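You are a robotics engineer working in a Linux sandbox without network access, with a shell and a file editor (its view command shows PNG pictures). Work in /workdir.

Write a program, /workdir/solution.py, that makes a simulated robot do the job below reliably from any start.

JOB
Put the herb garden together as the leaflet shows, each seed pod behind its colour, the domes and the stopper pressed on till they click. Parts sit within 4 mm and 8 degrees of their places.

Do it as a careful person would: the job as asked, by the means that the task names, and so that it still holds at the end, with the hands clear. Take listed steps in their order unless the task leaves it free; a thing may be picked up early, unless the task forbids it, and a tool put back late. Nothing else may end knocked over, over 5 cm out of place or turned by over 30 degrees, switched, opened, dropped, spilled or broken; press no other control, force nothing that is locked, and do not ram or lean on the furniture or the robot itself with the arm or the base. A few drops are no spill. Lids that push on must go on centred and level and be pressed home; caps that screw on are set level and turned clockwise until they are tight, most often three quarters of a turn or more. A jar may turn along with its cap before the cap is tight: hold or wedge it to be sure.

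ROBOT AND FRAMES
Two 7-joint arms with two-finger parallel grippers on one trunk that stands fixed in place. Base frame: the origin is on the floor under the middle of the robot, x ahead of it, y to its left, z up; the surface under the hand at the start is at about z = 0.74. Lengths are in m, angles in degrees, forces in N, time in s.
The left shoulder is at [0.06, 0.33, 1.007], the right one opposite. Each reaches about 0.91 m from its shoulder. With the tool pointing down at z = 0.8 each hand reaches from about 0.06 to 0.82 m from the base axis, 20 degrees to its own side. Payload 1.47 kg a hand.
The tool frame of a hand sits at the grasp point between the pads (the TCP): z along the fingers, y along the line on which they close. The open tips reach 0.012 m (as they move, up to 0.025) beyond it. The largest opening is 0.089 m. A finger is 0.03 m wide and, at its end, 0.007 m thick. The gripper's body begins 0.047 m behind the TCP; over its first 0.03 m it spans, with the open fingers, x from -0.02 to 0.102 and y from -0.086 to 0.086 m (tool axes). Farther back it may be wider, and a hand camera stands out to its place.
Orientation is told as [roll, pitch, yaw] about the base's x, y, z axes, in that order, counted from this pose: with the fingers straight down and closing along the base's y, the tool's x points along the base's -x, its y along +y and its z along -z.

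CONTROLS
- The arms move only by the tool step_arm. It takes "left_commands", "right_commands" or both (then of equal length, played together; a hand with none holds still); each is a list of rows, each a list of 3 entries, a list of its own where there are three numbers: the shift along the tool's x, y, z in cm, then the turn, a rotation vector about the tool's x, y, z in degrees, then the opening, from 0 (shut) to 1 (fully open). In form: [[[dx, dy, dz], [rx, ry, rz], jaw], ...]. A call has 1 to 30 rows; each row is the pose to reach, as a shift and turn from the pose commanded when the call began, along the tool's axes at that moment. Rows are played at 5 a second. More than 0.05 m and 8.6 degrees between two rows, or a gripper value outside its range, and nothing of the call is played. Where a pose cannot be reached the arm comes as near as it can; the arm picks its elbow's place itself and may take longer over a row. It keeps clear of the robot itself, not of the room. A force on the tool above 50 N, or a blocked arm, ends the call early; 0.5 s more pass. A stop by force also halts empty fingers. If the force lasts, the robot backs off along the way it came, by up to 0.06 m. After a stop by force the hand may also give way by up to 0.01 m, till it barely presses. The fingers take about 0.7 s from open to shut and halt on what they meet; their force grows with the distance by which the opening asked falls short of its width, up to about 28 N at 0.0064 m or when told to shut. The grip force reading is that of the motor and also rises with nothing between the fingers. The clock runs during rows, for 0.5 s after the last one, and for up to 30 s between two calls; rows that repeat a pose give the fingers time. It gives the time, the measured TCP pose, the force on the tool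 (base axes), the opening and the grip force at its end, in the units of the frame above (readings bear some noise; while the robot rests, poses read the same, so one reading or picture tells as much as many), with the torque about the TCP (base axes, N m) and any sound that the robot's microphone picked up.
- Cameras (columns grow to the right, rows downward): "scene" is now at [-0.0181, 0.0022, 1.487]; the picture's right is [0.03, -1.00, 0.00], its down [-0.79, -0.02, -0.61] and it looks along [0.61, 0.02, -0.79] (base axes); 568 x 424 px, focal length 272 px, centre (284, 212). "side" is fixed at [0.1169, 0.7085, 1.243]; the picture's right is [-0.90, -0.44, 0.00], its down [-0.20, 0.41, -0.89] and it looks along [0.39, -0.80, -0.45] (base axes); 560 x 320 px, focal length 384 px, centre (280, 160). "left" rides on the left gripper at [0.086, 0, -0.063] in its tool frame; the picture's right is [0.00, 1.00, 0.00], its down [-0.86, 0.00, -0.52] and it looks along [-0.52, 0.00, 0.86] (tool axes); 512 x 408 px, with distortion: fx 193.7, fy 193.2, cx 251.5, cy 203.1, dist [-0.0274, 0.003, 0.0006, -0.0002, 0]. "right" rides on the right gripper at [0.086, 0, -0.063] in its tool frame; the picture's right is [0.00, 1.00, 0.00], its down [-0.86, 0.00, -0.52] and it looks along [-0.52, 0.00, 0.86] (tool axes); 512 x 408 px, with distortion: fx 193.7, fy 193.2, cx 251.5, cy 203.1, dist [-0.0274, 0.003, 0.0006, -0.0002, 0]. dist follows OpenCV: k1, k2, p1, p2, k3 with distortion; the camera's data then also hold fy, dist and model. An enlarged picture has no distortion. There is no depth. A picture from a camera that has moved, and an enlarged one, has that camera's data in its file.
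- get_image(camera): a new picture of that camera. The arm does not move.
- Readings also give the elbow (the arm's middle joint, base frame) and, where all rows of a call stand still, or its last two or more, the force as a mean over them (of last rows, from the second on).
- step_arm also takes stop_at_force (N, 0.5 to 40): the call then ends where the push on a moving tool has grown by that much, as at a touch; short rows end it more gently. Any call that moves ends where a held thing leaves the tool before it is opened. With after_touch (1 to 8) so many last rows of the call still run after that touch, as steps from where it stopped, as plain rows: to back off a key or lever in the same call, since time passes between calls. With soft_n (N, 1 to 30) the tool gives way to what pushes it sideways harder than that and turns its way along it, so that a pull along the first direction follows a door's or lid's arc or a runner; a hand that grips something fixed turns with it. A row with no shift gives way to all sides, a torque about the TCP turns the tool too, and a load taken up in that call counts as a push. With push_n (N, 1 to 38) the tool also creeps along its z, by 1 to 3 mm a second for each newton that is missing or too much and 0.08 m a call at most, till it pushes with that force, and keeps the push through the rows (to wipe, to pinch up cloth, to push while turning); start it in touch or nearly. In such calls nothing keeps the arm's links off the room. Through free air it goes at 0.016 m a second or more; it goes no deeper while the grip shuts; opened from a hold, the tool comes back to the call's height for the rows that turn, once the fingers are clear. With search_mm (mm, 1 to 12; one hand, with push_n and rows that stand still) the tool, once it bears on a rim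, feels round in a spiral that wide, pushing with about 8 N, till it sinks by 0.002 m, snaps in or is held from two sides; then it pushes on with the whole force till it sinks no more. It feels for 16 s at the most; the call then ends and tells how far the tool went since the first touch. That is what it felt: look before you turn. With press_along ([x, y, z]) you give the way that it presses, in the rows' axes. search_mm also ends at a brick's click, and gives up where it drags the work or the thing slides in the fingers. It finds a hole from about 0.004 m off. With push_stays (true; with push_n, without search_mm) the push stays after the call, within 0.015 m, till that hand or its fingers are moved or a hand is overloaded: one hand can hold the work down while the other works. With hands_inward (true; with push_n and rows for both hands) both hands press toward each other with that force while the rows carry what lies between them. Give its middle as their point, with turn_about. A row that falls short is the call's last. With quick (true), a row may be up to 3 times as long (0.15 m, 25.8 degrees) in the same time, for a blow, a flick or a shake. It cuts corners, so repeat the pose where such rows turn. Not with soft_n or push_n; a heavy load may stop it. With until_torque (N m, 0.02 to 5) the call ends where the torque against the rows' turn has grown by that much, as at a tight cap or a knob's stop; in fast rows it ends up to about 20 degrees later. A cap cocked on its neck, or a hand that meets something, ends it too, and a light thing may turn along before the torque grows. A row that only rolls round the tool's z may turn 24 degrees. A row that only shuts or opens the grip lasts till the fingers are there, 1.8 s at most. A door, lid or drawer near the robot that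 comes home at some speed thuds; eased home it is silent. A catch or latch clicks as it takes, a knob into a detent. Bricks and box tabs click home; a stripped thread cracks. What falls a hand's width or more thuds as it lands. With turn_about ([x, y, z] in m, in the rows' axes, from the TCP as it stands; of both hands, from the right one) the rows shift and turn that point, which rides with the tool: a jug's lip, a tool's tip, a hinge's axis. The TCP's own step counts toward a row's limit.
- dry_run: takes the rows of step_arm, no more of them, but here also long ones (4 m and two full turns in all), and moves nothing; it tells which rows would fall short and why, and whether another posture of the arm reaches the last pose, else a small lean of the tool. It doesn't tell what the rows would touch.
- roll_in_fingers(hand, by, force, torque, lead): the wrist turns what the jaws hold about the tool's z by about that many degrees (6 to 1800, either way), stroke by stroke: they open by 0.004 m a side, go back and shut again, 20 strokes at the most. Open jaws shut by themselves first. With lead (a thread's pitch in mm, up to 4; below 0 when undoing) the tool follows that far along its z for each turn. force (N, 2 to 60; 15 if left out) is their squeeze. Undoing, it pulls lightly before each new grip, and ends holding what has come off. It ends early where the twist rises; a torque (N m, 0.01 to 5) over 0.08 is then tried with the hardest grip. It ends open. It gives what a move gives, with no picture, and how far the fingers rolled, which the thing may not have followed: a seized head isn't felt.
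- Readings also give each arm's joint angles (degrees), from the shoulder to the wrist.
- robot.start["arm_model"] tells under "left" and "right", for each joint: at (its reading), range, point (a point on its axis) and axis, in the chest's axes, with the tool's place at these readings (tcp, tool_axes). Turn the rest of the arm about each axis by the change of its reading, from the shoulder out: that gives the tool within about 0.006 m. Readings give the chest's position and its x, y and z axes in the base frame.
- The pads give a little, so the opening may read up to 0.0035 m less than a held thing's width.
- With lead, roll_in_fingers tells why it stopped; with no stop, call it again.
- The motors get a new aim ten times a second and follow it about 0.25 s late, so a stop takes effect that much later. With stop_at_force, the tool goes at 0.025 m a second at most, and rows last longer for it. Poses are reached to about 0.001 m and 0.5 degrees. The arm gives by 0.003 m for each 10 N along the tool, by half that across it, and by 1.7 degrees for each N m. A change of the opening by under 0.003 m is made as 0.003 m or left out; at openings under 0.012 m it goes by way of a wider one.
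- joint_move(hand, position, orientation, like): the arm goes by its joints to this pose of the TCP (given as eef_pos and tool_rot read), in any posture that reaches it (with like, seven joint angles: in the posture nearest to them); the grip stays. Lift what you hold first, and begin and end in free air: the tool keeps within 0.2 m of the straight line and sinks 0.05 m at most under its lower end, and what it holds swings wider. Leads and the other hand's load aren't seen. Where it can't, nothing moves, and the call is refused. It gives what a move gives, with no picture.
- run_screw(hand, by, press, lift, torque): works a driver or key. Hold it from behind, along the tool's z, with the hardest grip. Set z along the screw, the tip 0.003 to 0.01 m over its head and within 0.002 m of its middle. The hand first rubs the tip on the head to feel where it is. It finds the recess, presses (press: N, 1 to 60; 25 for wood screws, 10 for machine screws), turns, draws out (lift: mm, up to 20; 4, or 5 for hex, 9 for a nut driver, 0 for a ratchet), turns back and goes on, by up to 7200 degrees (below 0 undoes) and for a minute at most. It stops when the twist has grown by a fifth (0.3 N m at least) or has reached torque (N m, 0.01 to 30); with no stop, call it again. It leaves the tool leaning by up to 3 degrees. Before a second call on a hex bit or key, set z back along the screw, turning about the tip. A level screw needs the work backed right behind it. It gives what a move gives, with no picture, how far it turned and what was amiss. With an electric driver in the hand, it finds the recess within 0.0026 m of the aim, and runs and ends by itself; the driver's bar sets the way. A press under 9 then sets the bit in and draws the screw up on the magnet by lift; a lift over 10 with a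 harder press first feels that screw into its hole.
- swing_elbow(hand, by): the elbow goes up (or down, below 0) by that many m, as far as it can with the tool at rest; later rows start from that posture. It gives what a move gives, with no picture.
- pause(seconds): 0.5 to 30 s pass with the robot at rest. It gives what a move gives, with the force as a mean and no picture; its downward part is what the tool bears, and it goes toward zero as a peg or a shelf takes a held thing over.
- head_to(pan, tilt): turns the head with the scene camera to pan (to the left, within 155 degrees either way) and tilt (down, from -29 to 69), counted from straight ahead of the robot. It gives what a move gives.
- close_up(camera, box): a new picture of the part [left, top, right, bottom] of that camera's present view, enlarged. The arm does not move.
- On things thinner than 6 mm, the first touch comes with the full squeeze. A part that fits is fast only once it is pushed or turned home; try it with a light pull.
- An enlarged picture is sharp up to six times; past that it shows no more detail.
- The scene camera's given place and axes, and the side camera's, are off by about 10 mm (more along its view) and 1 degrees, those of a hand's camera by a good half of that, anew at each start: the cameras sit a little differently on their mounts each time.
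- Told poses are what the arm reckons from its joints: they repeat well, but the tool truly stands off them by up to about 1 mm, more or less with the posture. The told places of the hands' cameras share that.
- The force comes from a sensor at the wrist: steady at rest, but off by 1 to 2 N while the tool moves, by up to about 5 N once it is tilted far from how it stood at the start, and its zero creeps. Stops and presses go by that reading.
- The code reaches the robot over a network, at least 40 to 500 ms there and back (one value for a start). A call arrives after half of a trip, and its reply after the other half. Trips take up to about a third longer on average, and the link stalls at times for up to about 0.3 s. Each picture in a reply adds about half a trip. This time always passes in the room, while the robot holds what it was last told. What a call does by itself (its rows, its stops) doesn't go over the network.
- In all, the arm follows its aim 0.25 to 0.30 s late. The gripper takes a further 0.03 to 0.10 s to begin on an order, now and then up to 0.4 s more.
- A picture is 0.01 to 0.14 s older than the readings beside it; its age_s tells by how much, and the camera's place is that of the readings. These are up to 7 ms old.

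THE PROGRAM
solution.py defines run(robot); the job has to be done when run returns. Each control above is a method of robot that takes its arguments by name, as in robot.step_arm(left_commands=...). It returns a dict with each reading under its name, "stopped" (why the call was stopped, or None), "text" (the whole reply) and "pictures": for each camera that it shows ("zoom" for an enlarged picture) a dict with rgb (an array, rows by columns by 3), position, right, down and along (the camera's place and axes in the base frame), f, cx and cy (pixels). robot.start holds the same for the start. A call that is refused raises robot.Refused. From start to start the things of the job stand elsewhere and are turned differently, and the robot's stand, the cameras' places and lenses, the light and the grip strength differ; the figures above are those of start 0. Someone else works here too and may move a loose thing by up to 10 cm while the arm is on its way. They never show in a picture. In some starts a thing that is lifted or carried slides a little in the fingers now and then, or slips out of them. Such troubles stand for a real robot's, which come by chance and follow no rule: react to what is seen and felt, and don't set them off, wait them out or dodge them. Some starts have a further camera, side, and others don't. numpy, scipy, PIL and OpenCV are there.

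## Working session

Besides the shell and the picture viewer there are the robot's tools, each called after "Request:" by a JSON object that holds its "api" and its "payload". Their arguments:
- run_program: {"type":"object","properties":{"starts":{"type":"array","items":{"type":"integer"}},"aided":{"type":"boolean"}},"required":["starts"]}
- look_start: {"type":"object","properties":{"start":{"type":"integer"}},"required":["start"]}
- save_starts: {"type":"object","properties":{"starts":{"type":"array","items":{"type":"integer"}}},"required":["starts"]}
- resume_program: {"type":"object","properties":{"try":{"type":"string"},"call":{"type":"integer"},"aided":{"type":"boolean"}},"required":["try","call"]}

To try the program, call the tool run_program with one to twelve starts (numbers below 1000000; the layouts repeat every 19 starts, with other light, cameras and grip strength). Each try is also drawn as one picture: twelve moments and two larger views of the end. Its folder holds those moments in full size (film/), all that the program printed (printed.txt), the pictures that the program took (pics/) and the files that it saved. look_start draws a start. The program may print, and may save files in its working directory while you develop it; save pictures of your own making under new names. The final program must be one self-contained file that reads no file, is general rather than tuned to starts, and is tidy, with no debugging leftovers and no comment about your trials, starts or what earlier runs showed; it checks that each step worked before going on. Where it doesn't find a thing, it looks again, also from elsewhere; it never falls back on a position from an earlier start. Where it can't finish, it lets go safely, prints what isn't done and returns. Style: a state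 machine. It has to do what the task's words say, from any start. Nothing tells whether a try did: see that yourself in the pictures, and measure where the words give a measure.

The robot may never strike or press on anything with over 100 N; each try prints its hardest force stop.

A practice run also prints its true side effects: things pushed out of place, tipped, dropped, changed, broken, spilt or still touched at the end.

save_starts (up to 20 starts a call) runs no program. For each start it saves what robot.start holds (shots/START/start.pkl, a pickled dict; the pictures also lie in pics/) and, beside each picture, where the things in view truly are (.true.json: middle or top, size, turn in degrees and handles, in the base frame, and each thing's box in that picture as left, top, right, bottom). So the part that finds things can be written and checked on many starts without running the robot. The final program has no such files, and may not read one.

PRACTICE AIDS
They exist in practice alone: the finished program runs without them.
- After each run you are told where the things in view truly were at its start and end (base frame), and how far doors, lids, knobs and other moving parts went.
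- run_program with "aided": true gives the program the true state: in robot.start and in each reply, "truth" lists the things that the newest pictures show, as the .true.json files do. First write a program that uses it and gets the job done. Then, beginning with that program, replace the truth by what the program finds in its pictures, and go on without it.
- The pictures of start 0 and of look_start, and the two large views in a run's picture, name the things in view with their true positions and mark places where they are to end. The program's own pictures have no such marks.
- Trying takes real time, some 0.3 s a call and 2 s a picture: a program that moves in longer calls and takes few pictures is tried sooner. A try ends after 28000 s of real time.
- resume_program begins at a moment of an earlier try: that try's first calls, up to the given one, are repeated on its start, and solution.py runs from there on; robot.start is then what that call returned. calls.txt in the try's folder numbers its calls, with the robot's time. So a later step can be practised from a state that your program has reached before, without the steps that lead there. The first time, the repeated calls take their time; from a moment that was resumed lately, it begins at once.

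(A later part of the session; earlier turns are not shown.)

```bash
cd /workdir/dev && sed -n 1,420p core.py
```

```text
import contextlib
import enum
import functools
import itertools
import math

import cv2
import numpy as np
from scipy import ndimage, optimize, spatial
from scipy.spatial.transform import Rotation

# ----------------------------------------------------------------------------------------------
# Geometry.  Poses are 4 x 4 matrices; lengths are in metres and angles in degrees.
# ----------------------------------------------------------------------------------------------

MM = 0.001
UP = np.array([0.0, 0.0, 1.0])


def pose(position=(0, 0, 0), axes=None):
    matrix = np.eye(4)
    matrix[:3, 3] = position
    if axes is not None:
        matrix[:3, :3] = axes
    return matrix


def turn(vector):
    """Rotation matrix of a rotation vector in degrees."""
    return Rotation.from_rotvec(np.asarray(vector, float), degrees=True).as_matrix()


def turn_vector(axes):
    return Rotation.from_matrix(axes).as_rotvec(degrees=True)


def flat_pose(x, y, z, yaw=0.0):
    return pose((x, y, z), turn((0, 0, yaw)))


def about(point, vector):
    """The motion that turns round a point by a rotation vector."""
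    return pose(point, turn(vector)) @ pose(-point)


def inverse(matrix):
    axes = matrix[:3, :3].T
    return pose(-axes @ matrix[:3, 3], axes)


def shifted(matrix, offset):
    return pose(matrix[:3, 3] + offset, matrix[:3, :3])


def raised(matrix, height):
    return shifted(matrix, height * UP)


def apply(matrix, points):
    return np.asarray(points) @ matrix[:3, :3].T + matrix[:3, 3]


def spread_out(points, poses):
    """Points of a frame as they stand for each of many poses of it."""
    return points @ poses[:, :3, :3].transpose(0, 2, 1) + poses[:, None, :3, 3]


def length(vectors):
    return np.linalg.norm(vectors, axis=-1)


def unit(vectors):
    return vectors / (length(vectors)[..., None] + 1e-12)


def wrap(angle):
    return (angle + 180.0) % 360.0 - 180.0


def bearing(vector):
    return math.degrees(math.atan2(vector[1], vector[0]))


def angle_between(a, b):
    return math.degrees(math.acos(np.clip(unit(a) @ unit(b), -1, 1)))


def disc(radius):
    return cv2.getStructuringElement(cv2.MORPH_ELLIPSE, (2 * radius + 1,) * 2)


def tool_axes(heading, lean=0.0):
    """Tool pointing down with its camera toward `heading`, the fingers swung that way by `lean`."""
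    return turn((0, 0, heading)) @ turn((0, -lean, 0)) @ np.diag([1.0, -1.0, -1.0])


class Kinematics:
    """Forward and inverse kinematics of one arm, for many poses at once."""

    STRAIGHT_ELBOW = 23.0
    STIFFNESS = np.array([0, 0, 0.02, 0, 0.005, 0, 0.05])
    EASY = np.array([0, 0, 0, 0, 0, 0, 145])

    def __init__(self, model, chest):
        self.zero = np.array(model["at"])
        self.low, self.high = np.array(model["range"]).T
        self.points = apply(chest, model["point"])
        self.axes = unit(np.array(model["axis"]) @ chest[:3, :3].T)
        tool = Rotation.from_matrix(np.array(model["tool_axes"]).T).as_matrix()
        self.tool = chest @ pose(model["tcp"], tool)
        self.shoulder = self.points[0]

    def forward(self, joints):
        """Tool poses, and the points and axes of the joints, for rows of joint angles."""
        count = len(joints)
        axes, shift = np.tile(np.eye(3), (count, 1, 1)), np.zeros((count, 3))
        points, directions = [], []
        for point, axis, angles in zip(self.points, self.axes, (joints - self.zero).T):
            points.append(axes @ point + shift)
            directions.append(axes @ axis)
            axes = axes @ turn(angles[:, None] * axis)
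            shift = points[-1] - axes @ point
        tools = np.tile(np.eye(4), (count, 1, 1))
        tools[:, :3, :3], tools[:, :3, 3] = axes, shift
        return tools @ self.tool, np.stack(points, 1), np.stack(directions, 1)

    def inverse(self, targets, seed=None):
        """Joint angles for tool poses, and how much room (up to 1) each leaves the arm.

        The posture is the nearest to `seed`, or else has the elbow up unless the wrist needs its help.
        """
        targets = np.asarray(targets)
        spin = self.axes[0, 2]
        wrist = targets[:, :3, 3] - 0.25 * targets[:, :3, 2] - self.shoulder
        swing = np.degrees(np.arctan2(wrist[:, 1], wrist[:, 0]))
        heading = np.degrees(np.arctan2(targets[:, 0, 1], -targets[:, 1, 1]))
        joints = np.tile([0.0, 15.0, 0.0, 95.0, 0.0, 70.0, 0.0], (len(targets), 1))
        joints[:, 0], joints[:, 6] = spin * swing, spin * wrap(swing - heading)
        if seed is not None:
            joints[:] = seed
        for round_ in range(36):
            tools, points, directions = self.forward(joints)
            twist = turn_vector(targets[:, :3, :3] @ tools[:, :3, :3].transpose(0, 2, 1))
            error = np.hstack([targets[:, :3, 3] - tools[:, :3, 3], 0.3 * np.radians(twist)])
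            lever = np.cross(directions, tools[:, None, :3, 3] - points)
            jacobian = np.concatenate([lever, 0.3 * directions], 2)
            strain = np.radians(joints - np.clip(joints, -self.EASY, self.EASY))
            pull = self.STIFFNESS * 0.8 ** round_ * (strain != 0) * (seed is None)
            normal = jacobian @ jacobian.transpose(0, 2, 1) + (pull[:, None] + 1e-4) * np.eye(7)
            drive = jacobian @ error[..., None] - (pull * strain)[..., None]
            step = np.degrees(np.linalg.solve(normal, drive)[..., 0])
            joints += step / np.maximum(1, np.abs(step).max(1, keepdims=True) / 20)
            joints[:, 3] = np.maximum(joints[:, 3], self.STRAIGHT_ELBOW + 5)
        room = np.minimum.reduce([
            (np.minimum(joints - self.low, self.high - joints).min(1) - 6) / 30,
            (joints[:, 3] - self.STRAIGHT_ELBOW - 18) / 35,
            (110 - np.abs(joints[:, 4])) / 70])
        return joints, np.where(length(error) < 0.002, np.minimum(room, 1.0), -1.0)
# ----------------------------------------------------------------------------------------------
# Shapes and views
# ----------------------------------------------------------------------------------------------


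class Solid:
    """A profile of (offset, height) points swept round a rectangle; all sizes in millimetres.

    With no rectangle the solid is a turned body.  `marks` tells which of the profile's corners
    show as an edge wherever they are in sight; the others show only as part of the outline.
    """

    def __init__(self, profile, half=(0, 0), at=(0, 0), marks=None, closed=False):
        offset, height = np.array(profile, float).T
        steps = 10 if half == (0, 0) else 4 if offset.max() > 3 else 1
        ring, outward = [], []
        for quarter, sign in enumerate([(1, 1), (-1, 1), (-1, -1), (1, -1)]):
            for angle in (quarter + np.arange(steps + (half != (0, 0))) / steps) * math.pi / 2:
                ring.append(np.multiply(sign, half) + at)
                outward.append((math.cos(angle), math.sin(angle)))
        plan = np.array(ring) + offset[:, None, None] * np.array(outward)
        self.grid = MM * np.dstack([plan, np.repeat(height[:, None], len(ring), 1)])
        self.marks = range(len(profile)) if marks is None else marks
        self.closed = closed


class Shape:
    """The faces and edges of a set of solids, and of lines printed on or cut into them.

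    A `clear` shape is seen through; up to the height `dark_foot` it does not have its main colour.
    """

    def __init__(self, solids, lines=(), clear=False, dark_foot=0):
        self.clear, self.dark_foot = clear, dark_foot * MM
        triangles, edges = [], []
        for solid in solids:
            grid = solid.grid
            if solid.closed:
                rings = np.concatenate([grid, grid[:1]])
            else:
                ends = grid[[0, -1]].mean(1, keepdims=True).repeat(grid.shape[1], 1)
                rings = np.concatenate([ends[:1], grid, ends[1:]])
            a, d = rings[:-1], rings[1:]
            b, c = np.roll(a, -1, 1), np.roll(d, -1, 1)
            normal = unit(np.cross(c - a, d - b))
            triangles += [np.stack(corners, 2).reshape(-1, 3, 3) for corners in ((a, b, c), (a, c, d))]
            for index, ring in enumerate(grid):
                below = index - 1 if solid.closed else index
                marked = np.full((len(ring), 1), index in solid.marks)
                edges.append(np.hstack([ring, np.roll(ring, -1, 0), normal[below], normal[below + 1], marked]))
            sides = slice(None) if solid.closed else slice(1, -1)
            upright = [a[sides], d[sides], normal[sides], np.roll(normal[sides], 1, 1)]
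            edges.append(np.dstack(upright + [np.zeros(a[sides].shape[:2])]).reshape(-1, 13))
        for line in lines:
            up = np.tile(UP, (len(line), 1))
            edges.append(np.hstack([line, np.roll(line, -1, 0), up, up, np.ones((len(line), 1))]))
        self.triangles = np.concatenate(triangles)
        first, second = (self.triangles[:, k] - self.triangles[:, 0] for k in (1, 2))
        self.triangles = self.triangles[length(np.cross(first, second)) > 1e-10]
        self.edges = np.concatenate(edges)
        self.corners = np.unique(self.triangles.reshape(-1, 3).round(5), axis=0)
        self.middle = (self.corners.min(0) + self.corners.max(0)) / 2
        self.radius = length(self.corners - self.middle).max()

    def outline(self, eye, spacing):
        """Points and tangents along the edges that face an eye, in the shape's own frame."""
        start, end, one, other = (self.edges[:, k:k + 3] for k in (0, 3, 6, 9))
        facing = [((eye - start) * normal).sum(1) > 0 for normal in (one, other)]
        marked = (self.edges[:, 12] > 0) & (facing[0] | facing[1] | self.clear)
        shown = marked | (facing[0] != facing[1])
        start, span = start[shown], (end - start)[shown]
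        total = np.concatenate([[0], np.cumsum(length(span))])
        at = np.arange(spacing / 2, total[-1], spacing)
        index = np.searchsorted(total, at) - 1
        tangents = unit(span[index])
        return start[index] + tangents * (at - total[index])[:, None], tangents


def hidden(points, triangles, slack=0.7 * MM):
    """Which points lie behind any of the triangles, all given in a camera's frame."""
    a, b, c = triangles[:, 0], triangles[:, 1], triangles[:, 2]
    normal = np.cross(b - a, c - a)
    front = (normal * a).sum(1) < 0
    a, b, c, normal = a[front], b[front], c[front], normal[front]
    inside = np.ones((len(points), len(a)), bool)
    for first, second in ((a, b), (b, c), (c, a)):
        inside &= points @ np.cross(first, second).T < 0
    share = (normal * a).sum(1) / np.minimum(points @ normal.T, -1e-18)
    return (inside & ((1 - share) * length(points)[:, None] > slack)).any(1)


def circle(x, y, z, radius):
    angles = np.linspace(0, 2 * math.pi, 40, endpoint=False)
    return MM * np.stack([x + radius * np.cos(angles), y + radius * np.sin(angles), z + 0 * angles], 1)


def rectangle(x, y, z, half_x, half_y):
    return MM * np.array([(x + a * half_x, y + b * half_y, z) for a, b in ((1, 1), (-1, 1), (-1, -1), (1, -1))])


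def block(x, y, z, size_x, size_y, size_z, bevel=0.6, marks=(1,)):
    """A box standing at height z, with slightly rounded upright edges."""
    return Solid([(bevel, z), (bevel, z + size_z)], (size_x / 2 - bevel, size_y / 2 - bevel), (x, y), marks)


# ----------------------------------------------------------------------------------------------
# The kit and the gripper (millimetres).  A part's origin is the middle of its foot as it stands
# in the finished garden, with x along the tank and y toward the tank's socket.
# ----------------------------------------------------------------------------------------------

FULL_OPENING = 0.0889


def tip_reach(opening):
    """How far the finger tips stand beyond the TCP; the fingers swing on links as they close."""
    aside = 0.0355 - (FULL_OPENING - opening) / 2
    return 0.0129 - 0.042 + math.sqrt(0.055 ** 2 - aside ** 2)


def finger_boxes(opening):
    """The two fingers as boxes (x, y, z, sizes) in the tool's frame."""
    tip, half = tip_reach(opening) / MM, opening / MM / 2
    pieces = [(0, 37, 0, 7, 30), (20, 40, 0, 12, 22), (36, 52, 0, 22, 28), (48, 90, 3, 41, 34)]
    return [(0, side * (half + (inner + outer) / 2), tip - top, wide, outer - inner, top - low)
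            for side in (1, -1) for low, top, inner, outer, wide in pieces]


@functools.lru_cache(maxsize=64)
def finger_shape(opening):
    """The fingers as they hide things from the hand's camera, a little oversize."""
    return Shape([block(x, y, z - 1, a + 2, b + 1.5, c + 2) for x, y, z, a, b, c in finger_boxes(opening)])


def rounded_block(x, y, size_x, size_y, size_z, bevel=1.5, corner=1.5, z=0):
    profile = [(corner - bevel, 0), (corner, bevel), (corner, size_z - bevel),
               (corner - 0.3 * bevel, size_z - 0.3 * bevel), (corner - bevel, size_z)]
    return Solid([(r, z + h) for r, h in profile], (size_x / 2 - corner, size_y / 2 - corner), (x, y), ())


RING, SOCKET, FILLER = (-37.5, 22.5), (0, 73), (112, 31)
HOLES = [(-75, -10), (0, -10), (75, -10)]
LABELS = [(x, -46) for x, _ in HOLES]
HERBS = ("basil", "chive", "thyme")
DECK_TOP = 13

TANK = Shape(
    [Solid([(11, 0), (12, 1), (12, 68.8), (11.6, 69.6), (10.8, 70), (9.9, 69.6), (9.5, 68.8), (9.5, 3)],
           (123, 47), marks=()),
     Solid([(20, 3), (20, 15), (17.6, 15), (17.6, 3)], at=RING, marks=(1, 2), closed=True),
     rounded_block(*SOCKET, 36.5, 28, 70, 2, 2)],
    [rectangle(*SOCKET, 70, 12.3, 8.3)])
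DECK = Shape(
    [Solid([(8.5, 0), (8.5, 9)], (123, 47), marks=()),
     Solid([(11.7, 9), (11.7, DECK_TOP)], (123, 47.2), marks=()),
     rounded_block(0, 35, 70, 12, 19.5, z=DECK_TOP - 1.5)],
    [circle(*hole, DECK_TOP, 17.55) for hole in HOLES] + [circle(*FILLER, DECK_TOP, 9.3)]
    + [rectangle(*label, DECK_TOP, 27.1, 8.8) for label in LABELS])
FILTER = Shape([Solid([(15.1, 0), (16.1, 2), (16.1, 50.5), (14.6, 52)], marks=(2, 3))])
BASKET = Shape([Solid([(14.2, 0), (17.2, 33), (22.5, 33), (22.5, 36), (19.2, 36), (19.2, 44), (16.2, 44),
                       (16.2, 33), (12, 2)], marks=(3, 4, 5, 6))])
POD = Shape([Solid([(11.3, 0), (14.1, 22), (14.1, 55.5), (13.6, 56)], marks=(1, 3))], [circle(0, 0, 56, 5)],
            dark_foot=22)
DOME = Shape([Solid([(20.4, 0), (22.2, 0), (21.5, 30.1), (15, 32.3), (7.5, 33.6), (0.5, 34)], marks=(0, 1, 2))],
             [circle(0, 0, 29, 19.75)], clear=True)
STOPPER = Shape([Solid([(8.5, 0), (9, 8), (12.5, 8), (12.5, 20.1), (11, 21.6)], marks=(2, 3, 4))])
POST = Shape([block(0, 0, 0.8, 23.4, 16, 188.4, 0.8, (0, 1))])     # its edges are rounded
LAMP = Shape([rounded_block(0, 0, 36, 27.4, 34), rounded_block(0, -32, 28, 42, 13),
              rounded_block(0, -77.5, 200, 53.5, 13.8, 2, 5.4)])


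TABLE = 0.74
TRAY_FLOOR = TABLE + 4 * MM
LOOSE_HEIGHT = 0.075


def lattice(low, high, spacing):
    """Points all over the faces of a box."""
    lines = [np.linspace(a, b, 2 + int((b - a) / spacing)) for a, b in zip(low, high)]
    points = np.stack(np.meshgrid(*lines), -1).reshape(-1, 3)
    return points[((points == low) | (points == high)).any(1)]


class Rest:
    """One way for a shape to rest on a level surface, with points on it and points just beside it."""

    def __init__(self, shape, tilt, turns):
        corners = shape.corners @ turn(tilt).T
        low, high = corners.min(0), corners.max(0)
        self.pose = pose(-np.append((low + high)[:2] / 2, low[2]), turn(tilt))
        self.height, self.radius = high[2] - low[2], length((high - low)[:2]) / 2
        self.turns = turns
        random = np.random.default_rng(0)
        triangles = apply(self.pose, shape.triangles)
        area = length(np.cross(triangles[:, 1] - triangles[:, 0], triangles[:, 2] - triangles[:, 0]))
        area *= shape.triangles[..., 2].min(1) >= shape.dark_foot
        chosen = triangles[random.choice(len(area), 48, p=area / area.sum())]
        self.inside = (chosen * random.dirichlet((1, 1, 1), 48)[..., None]).sum(1)
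        plan = np.zeros((400, 400), np.uint8)
        for triangle in triangles:
            cv2.fillConvexPoly(plan, (triangle[:, :2] / MM + 200).round().astype(np.int32), 1)
        gap = ndimage.distance_transform_edt(plan == 0)
        ring = cv2.findContours(np.uint8(gap < 4 + 40 * self.radius), cv2.RETR_EXTERNAL, cv2.CHAIN_APPROX_NONE)[0][0]
        ring = MM * (ring[np.linspace(0, len(ring), 24, endpoint=False).astype(int), 0] - 200)
        self.beside = np.array([np.insert(ring, 2, z, 1) for z in (0, self.height)])


class Grip:
    """A way to hold a part: the point `pad` mm along the edge of the finger tips lies at `point` of the part."""

    def __init__(self, width, axes, pad, point, cost=0.0, spare=16):
        self.width, self.opening, self.cost = width * MM, (width + spare) * MM, cost
        self.tool = pose(np.multiply(point, MM) - axes @ (pad * MM, 0, tip_reach(self.width)), axes)


def top_grips(width, lowest, steepest, heading=0, at=(0, 0), cost=0.0):
    """Grips from above, upright or leaning, in which the fingers reach down to `lowest` on the part."""
    return [Grip(width, tool_axes(heading, lean), -8 * np.sign(lean),
                 (*at, lowest + 7 * math.sin(math.radians(abs(lean)))), cost + (lean / 32) ** 2)
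            for lean in range(-steepest, steepest + 1, 10)]


def turning_grips(shape, width, reach, from_top=False):
    """Grips down to `reach` from one end of a round part, that serve while it lies or stands on that end."""
    radius, grips = shape.corners[:, 0].max() / MM - 3.5, []
    for lean in (-90, -70, -50, -35, -30, -25, 0, 55, 60, 65, 90):
        corner = (np.sign(lean) * radius, 0, reach + min(24, radius * math.tan(math.radians(abs(lean)))))
        grips.append(Grip(width, tool_axes(0, lean), 15 * np.sign(lean), corner, spare=14))
        if from_top:
            grips[-1].tool = about(shape.middle, (0, 180, 0)) @ grips[-1].tool
    return grips


class Kind:
    """A kind of part.

    `colour` and `tolerance` are tints (see `tint`) counted from the table's wood, `tilts` are the
    rotation vectors that lead to the ways it may rest, the likeliest first, and `likes` are the
    motions that leave it looking the same.  `turners` holds, for each rest after the first, the
    grips that turn it from there to the rest before.  `slips` are the ways it may move in the fingers
    (spreads, see `Fit`), each under the factor by which it must fit a picture better than a mere slide.
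    """

    def __init__(self, name, shape, colour, tolerance, grips=(), tilts=((0, 0, 0),), likes=(np.eye(4),), turners=()):
        self.name, self.shape, self.grips, self.likes, self.turners = name, shape, grips, np.array(likes), turners
        self.round = likes is SPINS
        self.ranged = shape is not POST             # whether one picture tells how far away it is
        self.stretch = 4 if shape is POST else 1    # how much less sure its place is along its length
        self.slips = {1.0: (3, 0.7, 3, 0.2, 0.2, 0.3), 1.1: (3, 0.7, 3, 0.4, 3, 0.4)}
        if not self.ranged:
            self.slips = {1.0: (0, 0.7, 3, 0.2, 0, 0.3), 1.5: (0, 1.5, 4, 4, 6, 2)}
        elif not self.round:
            self.slips[1.3] = (3, 1.5, 4, 6, 6, 3)
        self.colour, self.tolerance = np.array(colour), np.array(tolerance)
        self.rests = [Rest(shape, tilt, not self.round or tilt[1] % 180 != 0) for tilt in tilts]
        self.box = lattice(shape.corners.min(0), shape.corners.max(0), 12 * MM)


def round_kind(name, shape, grips, foot, head, colour, tolerance=(0.3, 0.3, 1.0), lying=90):
    """A kind of turned part; `foot` and `head` give the width and reach of its turning grips at either end."""
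    turners = [turning_grips(shape, *foot), turning_grips(shape, *head, from_top=True)]
    return Kind(name, shape, colour, tolerance, grips, [(0, 0, 0), (0, lying, 0), (0, 180, 0)], SPINS, turners)
```

```bash
cd /workdir/dev && sed -n 420,800p core.py
```

```text
SPINS = [flat_pose(0, 0, 0, yaw) for yaw in range(0, 360, 15)]
POST_LIKES = [about(POST.middle, vector) for vector in 180 * np.eye(4, 3)]
WHITE = (-0.22, 0.34, 0.3), (0.13, 0.13, 0.8)
POD_GRIPS = top_grips(28, 42, 30), (28, 26), (28, 15)
BASKET_GRIPS = top_grips(44.3, 22, 20) + top_grips(38, 37.2, 20, cost=2.0), (44.3, 26), (44.3, 5)
LAMP_GRIPS = top_grips(27.4, 14.8, 20, 0) + top_grips(27.4, 14.8, 20, 180) + top_grips(36, 7, 30, 90, cost=0.3)
POST_GRIPS = [Grip(width, tool_axes(heading, lean), -15, (*corner, 128), abs(lean + 45) / 50, 8)
              for width, heading, corner in ((24, 90, (0, -3.5)), (16, 0, (-7.5, 0))) for lean in range(-60, -20, 5)]
KINDS = {kind.name: kind for kind in [
    Kind("tank", TANK, *WHITE),
    Kind("deck", DECK, (-0.27, 0.27, 0.3), (0.1, 0.1, 0.6),
         top_grips(12.5, 16, 30, 0, (0, 35)) + top_grips(12.5, 16, 30, 180, (0, 35))),
    Kind("lamp", LAMP, *WHITE, LAMP_GRIPS),
    Kind("post", POST, (-0.22, 0.34, -0.1), (0.13, 0.13, 1.2), POST_GRIPS, [(90, 0, 0), (0, 90, 0)], POST_LIKES),
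    round_kind("filter", FILTER, top_grips(32, 34, 30), (32, 16), (32, 16), (-0.72, 0.83, -0.7)),
    round_kind("basket", BASKET, *BASKET_GRIPS, (-0.1, 0.3, -2.0), (0.3, 0.3, 0.8), 76),
    round_kind("basil", POD, *POD_GRIPS, (-0.75, -0.3, -0.8)),
    round_kind("chive", POD, *POD_GRIPS, (0.2, 1.0, -0.7)),
    round_kind("thyme", POD, *POD_GRIPS, (0.5, -0.35, -0.7), (0.2, 0.3, 1.2)),
    round_kind("stopper", STOPPER, top_grips(25, 10.3, 30), (25, 13.5), (17.5, 14.5), (-0.68, 0.82, -0.45)),
    round_kind("dome", DOME, top_grips(44, 12, 30), (44, 9), (44, 12), (-0.11, 0.25, -0.3), (0.13, 0.13, 0.5))]}


class Thing:
    """A part of the kit: where it was found, and where it was last seen.  A stray lies on or against others."""

    def __init__(self, kind, place, stray=False):
        self.kind, self.shape, self.origin, self.pose, self.stray = kind, kind.shape, place, place, stray

    @property
    def middle(self):
        return apply(self.pose, self.shape.middle)

    @property
    def frame(self):
        """A level frame in its middle, with x along its axis if it lies."""
        return flat_pose(*self.middle, bearing(self.pose[:3, 2]))

    @property
    def rest(self):
        """Which of its kind's ways to rest it is nearest to."""
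        ups = (self.pose @ self.kind.likes)[:, 2, :3]
        return int(np.argmax([(ups @ rest.pose[2, :3]).max() for rest in self.kind.rests]))

    @property
    def twin(self):
        """The pose that is most easily mistaken for its own: on its other side, end for end or upside down."""
        turns = self.kind.rests[self.rest].turns
        vector = (0, 0, 90) if self.shape is POST else 180 * self.pose[2, :3] if turns else (0, 180, 0)
        twin = self.pose @ about(self.shape.middle * UP, vector)
        own, other = (apply(place, self.shape.corners)[:, 2].min() for place in (self.pose, twin))
        return raised(twin, own - other)

    @property
    def top(self):
        return apply(self.pose, self.shape.corners)[:, 2].max()


class Seat:
    """A part's place (mm, in the tank's frame) and how it goes in.

    The part meets the earlier part `host` when it is `depth` above its place, and should sink by
    itself till it is less than `free` above it.  From `slack` above it, it slides home when let go,
    or else is pushed home with `force`, and may click.  In its place it tilts by `slant` at most.
    """

    def __init__(self, name, kind, place, host, depth, free, slack, force=0, clicks=False, slant=5):
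        self.name, self.kind, self.pose, self.host = name, KINDS[kind], pose(np.multiply(place, MM)), host
        self.depth, self.free, self.slack = depth * MM, free * MM, slack * MM
        self.force, self.clicks, self.slant = force, clicks, slant


def leaflet(herbs):
    """The leaflet's steps, for a deck whose labels show the herbs in this order."""
    holes = list(zip(herbs, HOLES))
    return [
        Seat("filter", "filter", (*RING, 7), "tank", 8, 10, 10, force=18),
        Seat("deck", "deck", (0, 0, 61.8), "tank", 8, -2, 4, slant=0.8),
        *[Seat(f"{herb} basket", "basket", (*hole, 42), "deck", 33, 15, 20) for herb, hole in holes],
        *[Seat(f"{herb} pod", herb, (*hole, 46), f"{herb} basket", 40, 3.5, 20) for herb, hole in holes],
        *[Seat(f"{herb} dome", "dome", (*hole, 77.5), f"{herb} basket", 8.5, 4.5, 4.5, force=21, clicks=True)
          for herb, hole in holes],
        Seat("stopper", "stopper", (*FILLER, 66), "deck", 8.8, 4.5, 4.5, force=21, clicks=True),
        Seat("post", "post", (*SOCKET, 30), "tank", 40, 3.5, 30),
        Seat("lamp", "lamp", (*SOCKET, 193), "post", 27, 1, 3)]


# ----------------------------------------------------------------------------------------------
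# Fitting shapes to pictures
# ----------------------------------------------------------------------------------------------


def camera_pose(picture):
    axes = np.array([picture["right"], picture["down"], picture["along"]]).T
    return pose(picture["position"], Rotation.from_matrix(axes).as_matrix())


class View:
    """An enlarged picture of a hand's camera, with the hand as it stood."""

    DIRECTIONS = 8

    def __init__(self, picture, hand):
        self.told = camera_pose(picture)
        self.focal, self.centre = picture["f"], np.array([picture["cx"], picture["cy"]])
        self.hand, self.tool, self.opening = hand, hand.pose, hand.opening
        self.image = cv2.GaussianBlur(picture["rgb"].astype(np.float32), (0, 0), 1.0)
        self.size = np.array(self.image.shape[1::-1])
        self.noise = max(0.3, float(np.percentile(length(self.slope(0)), 35)))
        self.edge_maps = {}

    @property
    def camera(self):
        return self.told @ self.hand.mount

    def pixels(self, points):
        """Where points given in the camera's frame show in the picture."""
        return self.centre + self.focal * points[..., :2] / np.maximum(points[..., 2:], 0.01)

    def project(self, points):
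        return self.pixels(apply(inverse(self.camera), points))

    def contains(self, pixels, margin=4):
        return ((pixels >= margin) & (pixels < self.size - 1 - margin)).all(-1)

    def cast(self, pixels, height):
        """Where the rays through pixels meet the level plane at a height."""
        rays = np.insert((np.asarray(pixels) - self.centre) / self.focal, 2, 1.0, axis=-1) @ self.camera[:3, :3].T
        return self.camera[:3, 3] + rays * ((height - self.camera[2, 3]) / np.minimum(rays[..., 2:], -0.05))

    def scale(self, point):
        """Pixels to the metre at a point."""
        return self.focal / max(0.05, apply(inverse(self.camera), point)[2])

    def slope(self, angle):
        """How fast the colours change along a direction (radians) in the picture."""
        kernel = np.outer((1, 2, 1), (-1, 0, 1)) / 8
        return cv2.filter2D(self.image, -1, math.cos(angle) * kernel + math.sin(angle) * kernel.T)

    def edge_map(self, radius):
        """For each direction, how clear (0 to 255) an edge across it lies within so many pixels."""
        if radius not in self.edge_maps:
            if radius == 0:
                across = [length(self.slope(k * math.pi / self.DIRECTIONS)) for k in range(self.DIRECTIONS)]
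                maps = []
                for k, layer in enumerate(across):
                    clean = np.maximum(layer - across[k - self.DIRECTIONS // 2] - self.noise, 0)
                    ridge = layer / (cv2.dilate(layer, np.ones((3, 3))) + 1e-6)
                    maps.append(255 * clean / (clean + 3 * self.noise) * ridge ** 4)
            else:
                maps = [cv2.GaussianBlur(cv2.dilate(layer, disc(radius)), (0, 0), 0.6 * radius)
                        for layer in self.edge_map(0)]
            self.edge_maps[radius] = np.array(maps, np.uint8)
        return self.edge_maps[radius]

    def edge_points(self, shape, placed, others=(), count=300):
        """A placed shape's edge points that are in sight, with their pixels and the edges' normals."""
        to_camera = inverse(self.camera)
        local = to_camera @ placed
        eye = inverse(local)[:3, 3]
        points, tangents = shape.outline(eye, 5 / self.scale(apply(placed, shape.middle)))
        seen = apply(local, points)
        index = np.flatnonzero(self.contains(self.pixels(seen)) & (seen[:, 2] > 0.03))
        index = index[np.unique(np.linspace(0, len(index) - 1, min(len(index), 2 * count)).astype(int))]
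        screens = [(shape, placed), (finger_shape(self.opening), self.tool)]
        for other, place in screens + [(thing.shape, thing.pose) for thing in others]:
            if not other.clear and len(index):
                index = index[~hidden(seen[index], apply(to_camera @ place, other.triangles))]
        index = index[::max(1, round(len(index) / count))]
        pixels = self.pixels(seen[index])
        along = unit(self.pixels(apply(local, points[index] + 1e-4 * tangents[index])) - pixels)
        return points[index], pixels, along[:, ::-1] * (-1, 1)

    def nearest_edges(self, pixels, normals, reach):
        """The picture's edges within reach along the normals: their pixels and how clear they are."""
        steps = np.arange(-reach - 1.5, reach + 1.6, 0.5)
        profile = 0
        for aside in (-2, 0, 2):
            spots = (pixels + aside * normals[:, ::-1] * (-1, 1))[:, None] + steps[:, None] * normals[:, None]
            profile += cv2.remap(self.image, spots.astype(np.float32), None, cv2.INTER_LINEAR,
                                 borderMode=cv2.BORDER_REPLICATE) / 3
        slope = length(profile[:, 4:] - profile[:, :-4]) / 2
        before, here, after = slope[:, :-2], slope[:, 1:-1], slope[:, 2:]
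        strength = np.maximum(here - self.noise, 0)
        strength = strength / (strength + 2 * self.noise) * ((here >= before) & (here > after))
        offset = steps[3:-3] + 0.25 * (before - after) / np.minimum(before - 2 * here + after, -1e-6)
        best = np.arange(len(pixels)), (strength * np.exp(-(steps[3:-3] / reach) ** 2)).argmax(1)
        return pixels + np.clip(offset[best], -reach, reach)[:, None] * normals, strength[best]


def nudge(frame, changes):
    """Motions of the base frame for changes (mm and degrees, last axis) counted in `frame`."""
    motion = np.tile(np.eye(4), changes.shape[:-1] + (1, 1))
    motion[..., :3, :3], motion[..., :3, 3] = turn(changes[..., 3:]), MM * changes[..., :3]
    return frame @ motion @ inverse(frame)


class Fit:
    """A shape fitted to views, starting from a guess.

    `spread` holds the guess's likely errors along and about the axes of `frame` (mm, degrees;
    0 where it is known).  `others` are things that may stand in the way.
    """

    def __init__(self, views, shape, guess, spread, frame=None, others=()):
        self.views, self.shape, self.guess, self.others = views, shape, guess, others
        self.spread = np.array(spread, float)
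        self.frame = guess if frame is None else frame
        self.change = np.zeros(6)
        self.quality, self.count, self.matches = 0.0, 0, []
        self.search()
        for reach in (0.7 * MM, 0.45 * MM, 0.45 * MM):
            self.refine(reach)

    @property
    def pose(self):
        return nudge(self.frame, self.change) @ self.guess

    def pixels(self, view, points, changes):
        local = inverse(view.camera) @ nudge(self.frame, changes) @ self.guess
        return view.pixels(points @ np.swapaxes(local[..., :3, :3], -1, -2) + local[..., None, :3, 3])

    def search(self):
        """Tries many poses on the edge maps, then ever closer round the best ones."""
        random = np.random.default_rng(0)
        lever = np.array([1.0] * 3 + [math.radians(self.shape.radius / MM) * 0.7] * 3)
        widest = (self.spread * lever).max()
        grain = max(0.4, widest / 5)
        changes = random.normal(size=(int(np.clip(1500 * widest, 1500, 6000)), 6)) * self.spread
        changes[0] = 0
        while True:
            score, total = np.zeros(len(changes)), 0
            for view in self.views:
                points, _, normals = view.edge_points(self.shape, self.pose, self.others, 120)
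                radius = grain * MM * view.scale(apply(self.pose, self.shape.middle))
                maps = view.edge_map(2 ** int(np.clip(round(math.log2(radius) - 0.5), 0, 4)))
                direction = np.arctan2(normals[:, 1], normals[:, 0]) * view.DIRECTIONS / math.pi
                direction = direction.round().astype(int) % view.DIRECTIONS
                for part in np.array_split(np.arange(len(changes)), len(changes) // 750):
                    spots = np.clip(self.pixels(view, points, changes[part]) + 0.5, 0, view.size - 1).astype(int)
                    score[part] += maps[direction, spots[..., 1], spots[..., 0]].sum(1) / 255
                total += len(points)
            score = score / max(total, 1) - 0.004 * ((changes / (self.spread + 1e-9)) ** 2).sum(1)
            best = changes[np.argsort(-score)[:40]]
            self.change = best[0]
            if grain < 0.2:
                return
            steps = random.normal(size=(40, 40, 6)) * np.minimum(0.8 * grain / lever, 0.5 * self.spread)
            steps[0] = 0
            changes = (best + steps).reshape(-1, 6)
            grain *= 0.55

    def refine(self, reach):
        """Pairs the shape's edges with the nearest in the pictures and solves for the pose."""
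        self.matches = []
        for view in self.views:
            points, pixels, normals = view.edge_points(self.shape, self.pose, self.others)
            if len(points):
                span = max(1.5, reach * view.scale(apply(self.pose, self.shape.middle)))
                self.matches.append((view, points, normals, span, *view.nearest_edges(pixels, normals, span)))
        if not self.matches:
            return
        clearness = np.concatenate([match[-1] for match in self.matches])
        for _ in range(4):
            trials = self.change + 0.01 * np.vstack([np.zeros(6), np.diag(self.spread)])
            gaps = np.hstack([((self.pixels(view, points, trials) - found) * normals).sum(-1) / span
                              for view, points, normals, span, found, _ in self.matches])
            slopes = (gaps[1:] - gaps[0]) / 0.01
            weighted = slopes * clearness / (1 + (gaps[0] / 0.35) ** 2) * 1.5
            prior = self.change / (self.spread + 1e-9)
            self.change = self.change - self.spread * np.linalg.solve(
                weighted @ slopes.T + np.eye(6), weighted @ gaps[0] + prior)
        self.count = len(clearness)
        self.quality = float((clearness * np.exp(-(gaps[0] / 0.7) ** 2)).mean())


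def likeliest(expected, *others, doubt=1.25):
    """The expected fit, unless another is better by a factor."""
    return max([expected, *others], key=lambda fit: fit.quality * (doubt if fit is expected else 1))


# ----------------------------------------------------------------------------------------------
# Finding things
# ----------------------------------------------------------------------------------------------


WOOD = (0, 0, -0.2), (0.12, 0.12, 1.0)
TRAY = (0.04, 0.14, -0.7), (0.12, 0.14, 1.2)


def tint(image):
    """Log ratios of red and of blue to green, and log brightness; light only adds to these."""
    red, green, blue = np.moveaxis(np.log(image + 4), -1, 0)
    return np.stack([red - green, blue - green, (red + green + blue) / 3], -1)


def wood_tint(views):
    """The tint of the table top, which is most of what is warm and bright in views of the table."""
    tints = np.concatenate([tint(view.image[::4, ::4]).reshape(-1, 3) for view in views])
    warm = tints[tints[:, 1] < -0.15]
    return np.median(warm[warm[:, 2] > np.median(warm[:, 2])], 0)


def likeness(view, colour, tolerance):
    """How well each pixel of a view matches a colour, from 0 to 1."""
    off = (tint(view.image) - view.hand.wood - colour) / tolerance
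    return 1 / (1 + (0.7 * (off ** 2).sum(-1)) ** 2)


def covered(view, things, margin):
    """The pixels of a view that things or the hand's own fingers cover."""
    mask = np.zeros(view.size[::-1], np.uint8)
    for shape, place in [(finger_shape(view.opening), view.tool)] + [(t.shape, t.pose) for t in things]:
        for triangle in view.project(apply(place, shape.triangles)).round().astype(np.int32):
            cv2.fillConvexPoly(mask, triangle, 1)
    return cv2.dilate(mask, np.ones((2 * margin + 1,) * 2)) > 0


def sample(view, layer, points):
    """The values of a picture's layer where points show; NaN outside the picture."""
    pixels = view.project(points)
    column, row = np.moveaxis(np.clip(pixels.round(), 0, view.size - 1).astype(int), -1, 0)
    return np.where(view.contains(pixels, 0)[..., None], layer[row, column], np.nan)


def best_sample(views, layers, points):
    """The highest value that any view's layer has where points show; NaN where none shows them."""
    return np.fmax.reduce([sample(view, layer[..., None], points)[..., 0] for view, layer in zip(views, layers)])


def bareness(view):
    """How well each pixel matches the table's wood or the trays."""
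    return np.maximum(likeness(view, *WOOD), likeness(view, *TRAY))


def patch_score(views, layers, rest, spots):
    """How well views show a thing's colour on it and bare ground beside it, for rows of (x, y, z, yaw)."""
    cos, sin = np.cos(np.radians(spots[:, 3:])), np.sin(np.radians(spots[:, 3:]))
    x, y, z = np.concatenate([rest.inside, *rest.beside]).T
    points = np.stack([cos * x - sin * y, sin * x + cos * y, z + 0 * cos], -1) + spots[:, None, :3]
    total, weight = 0, 0
    for view, layer in zip(views, layers):
        inside, low, high = np.split(sample(view, layer, points), [len(rest.inside), -len(rest.beside[1])], 1)
        seen = np.isfinite(inside[..., 0]).mean(1)
        beside = np.nan_to_num(np.fmax(low[..., 1], high[..., 1]), nan=0.6).mean(1)
        total, weight = total + np.nan_to_num(inside[..., 0]).mean(1) * beside * seen ** 2, weight + seen ** 3
    return total / np.maximum(weight, 1)


def proposals(views, layers, rest, floor, count):
    """The likeliest distinct places of a thing that rests in a given way, with their scores."""
    random = np.random.default_rng(0)
    step = np.array([1, 1, 0, 0]) * (2 * MM + rest.radius / 12) + [0, 0, 0, 8 * rest.turns]
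    seeds = np.concatenate([view.cast(np.argwhere(layer[..., 0] > 0.3)[:, ::-1], floor + rest.height / 2)
                            for view, layer in zip(views, layers)])
    seeds = np.unique((seeds[:, :2] / step[0] / 2).round(), axis=0) * step[0] * 2
    yaws = np.arange(0, 360, 12) if rest.turns else [0]
    spots = np.array([(x, y, floor, yaw) for x, y in seeds for yaw in yaws]).reshape(-1, 4)
    scores = np.concatenate([patch_score(views, layers, rest, part) for part in np.array_split(spots, 20)])
    found = []
    while len(found) < count and len(spots) and scores.max() > 0.15:
        best = first = spots[scores.argmax()]
        for shrink in (1, 1, 0.7, 0.5, 0.3, 0.2):
            trials = np.vstack([best, best + shrink * step * random.normal(size=(200, 4))])
            trial_scores = patch_score(views, layers, rest, trials)
            best = trials[trial_scores.argmax()]
        found.append((trial_scores.max(), flat_pose(*best) @ rest.pose))
        for spot in (first, best):
            near = length(spots[:, :2] - spot[:2]) < 0.015 + 0.6 * rest.radius
            scores[near & (np.abs(wrap(spots[:, 3] - spot[3])) < 60)] = 0
    return found


def colour_layers(views, kind, known):
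    """For each view: where it shows the kind's colour, and where bare ground, leaving out known things."""
    layers = []
    for view in views:
        colour = likeness(view, kind.colour, kind.tolerance)
        layers.append(np.dstack([colour, np.clip(bareness(view) - colour, 0, 1)]))
```

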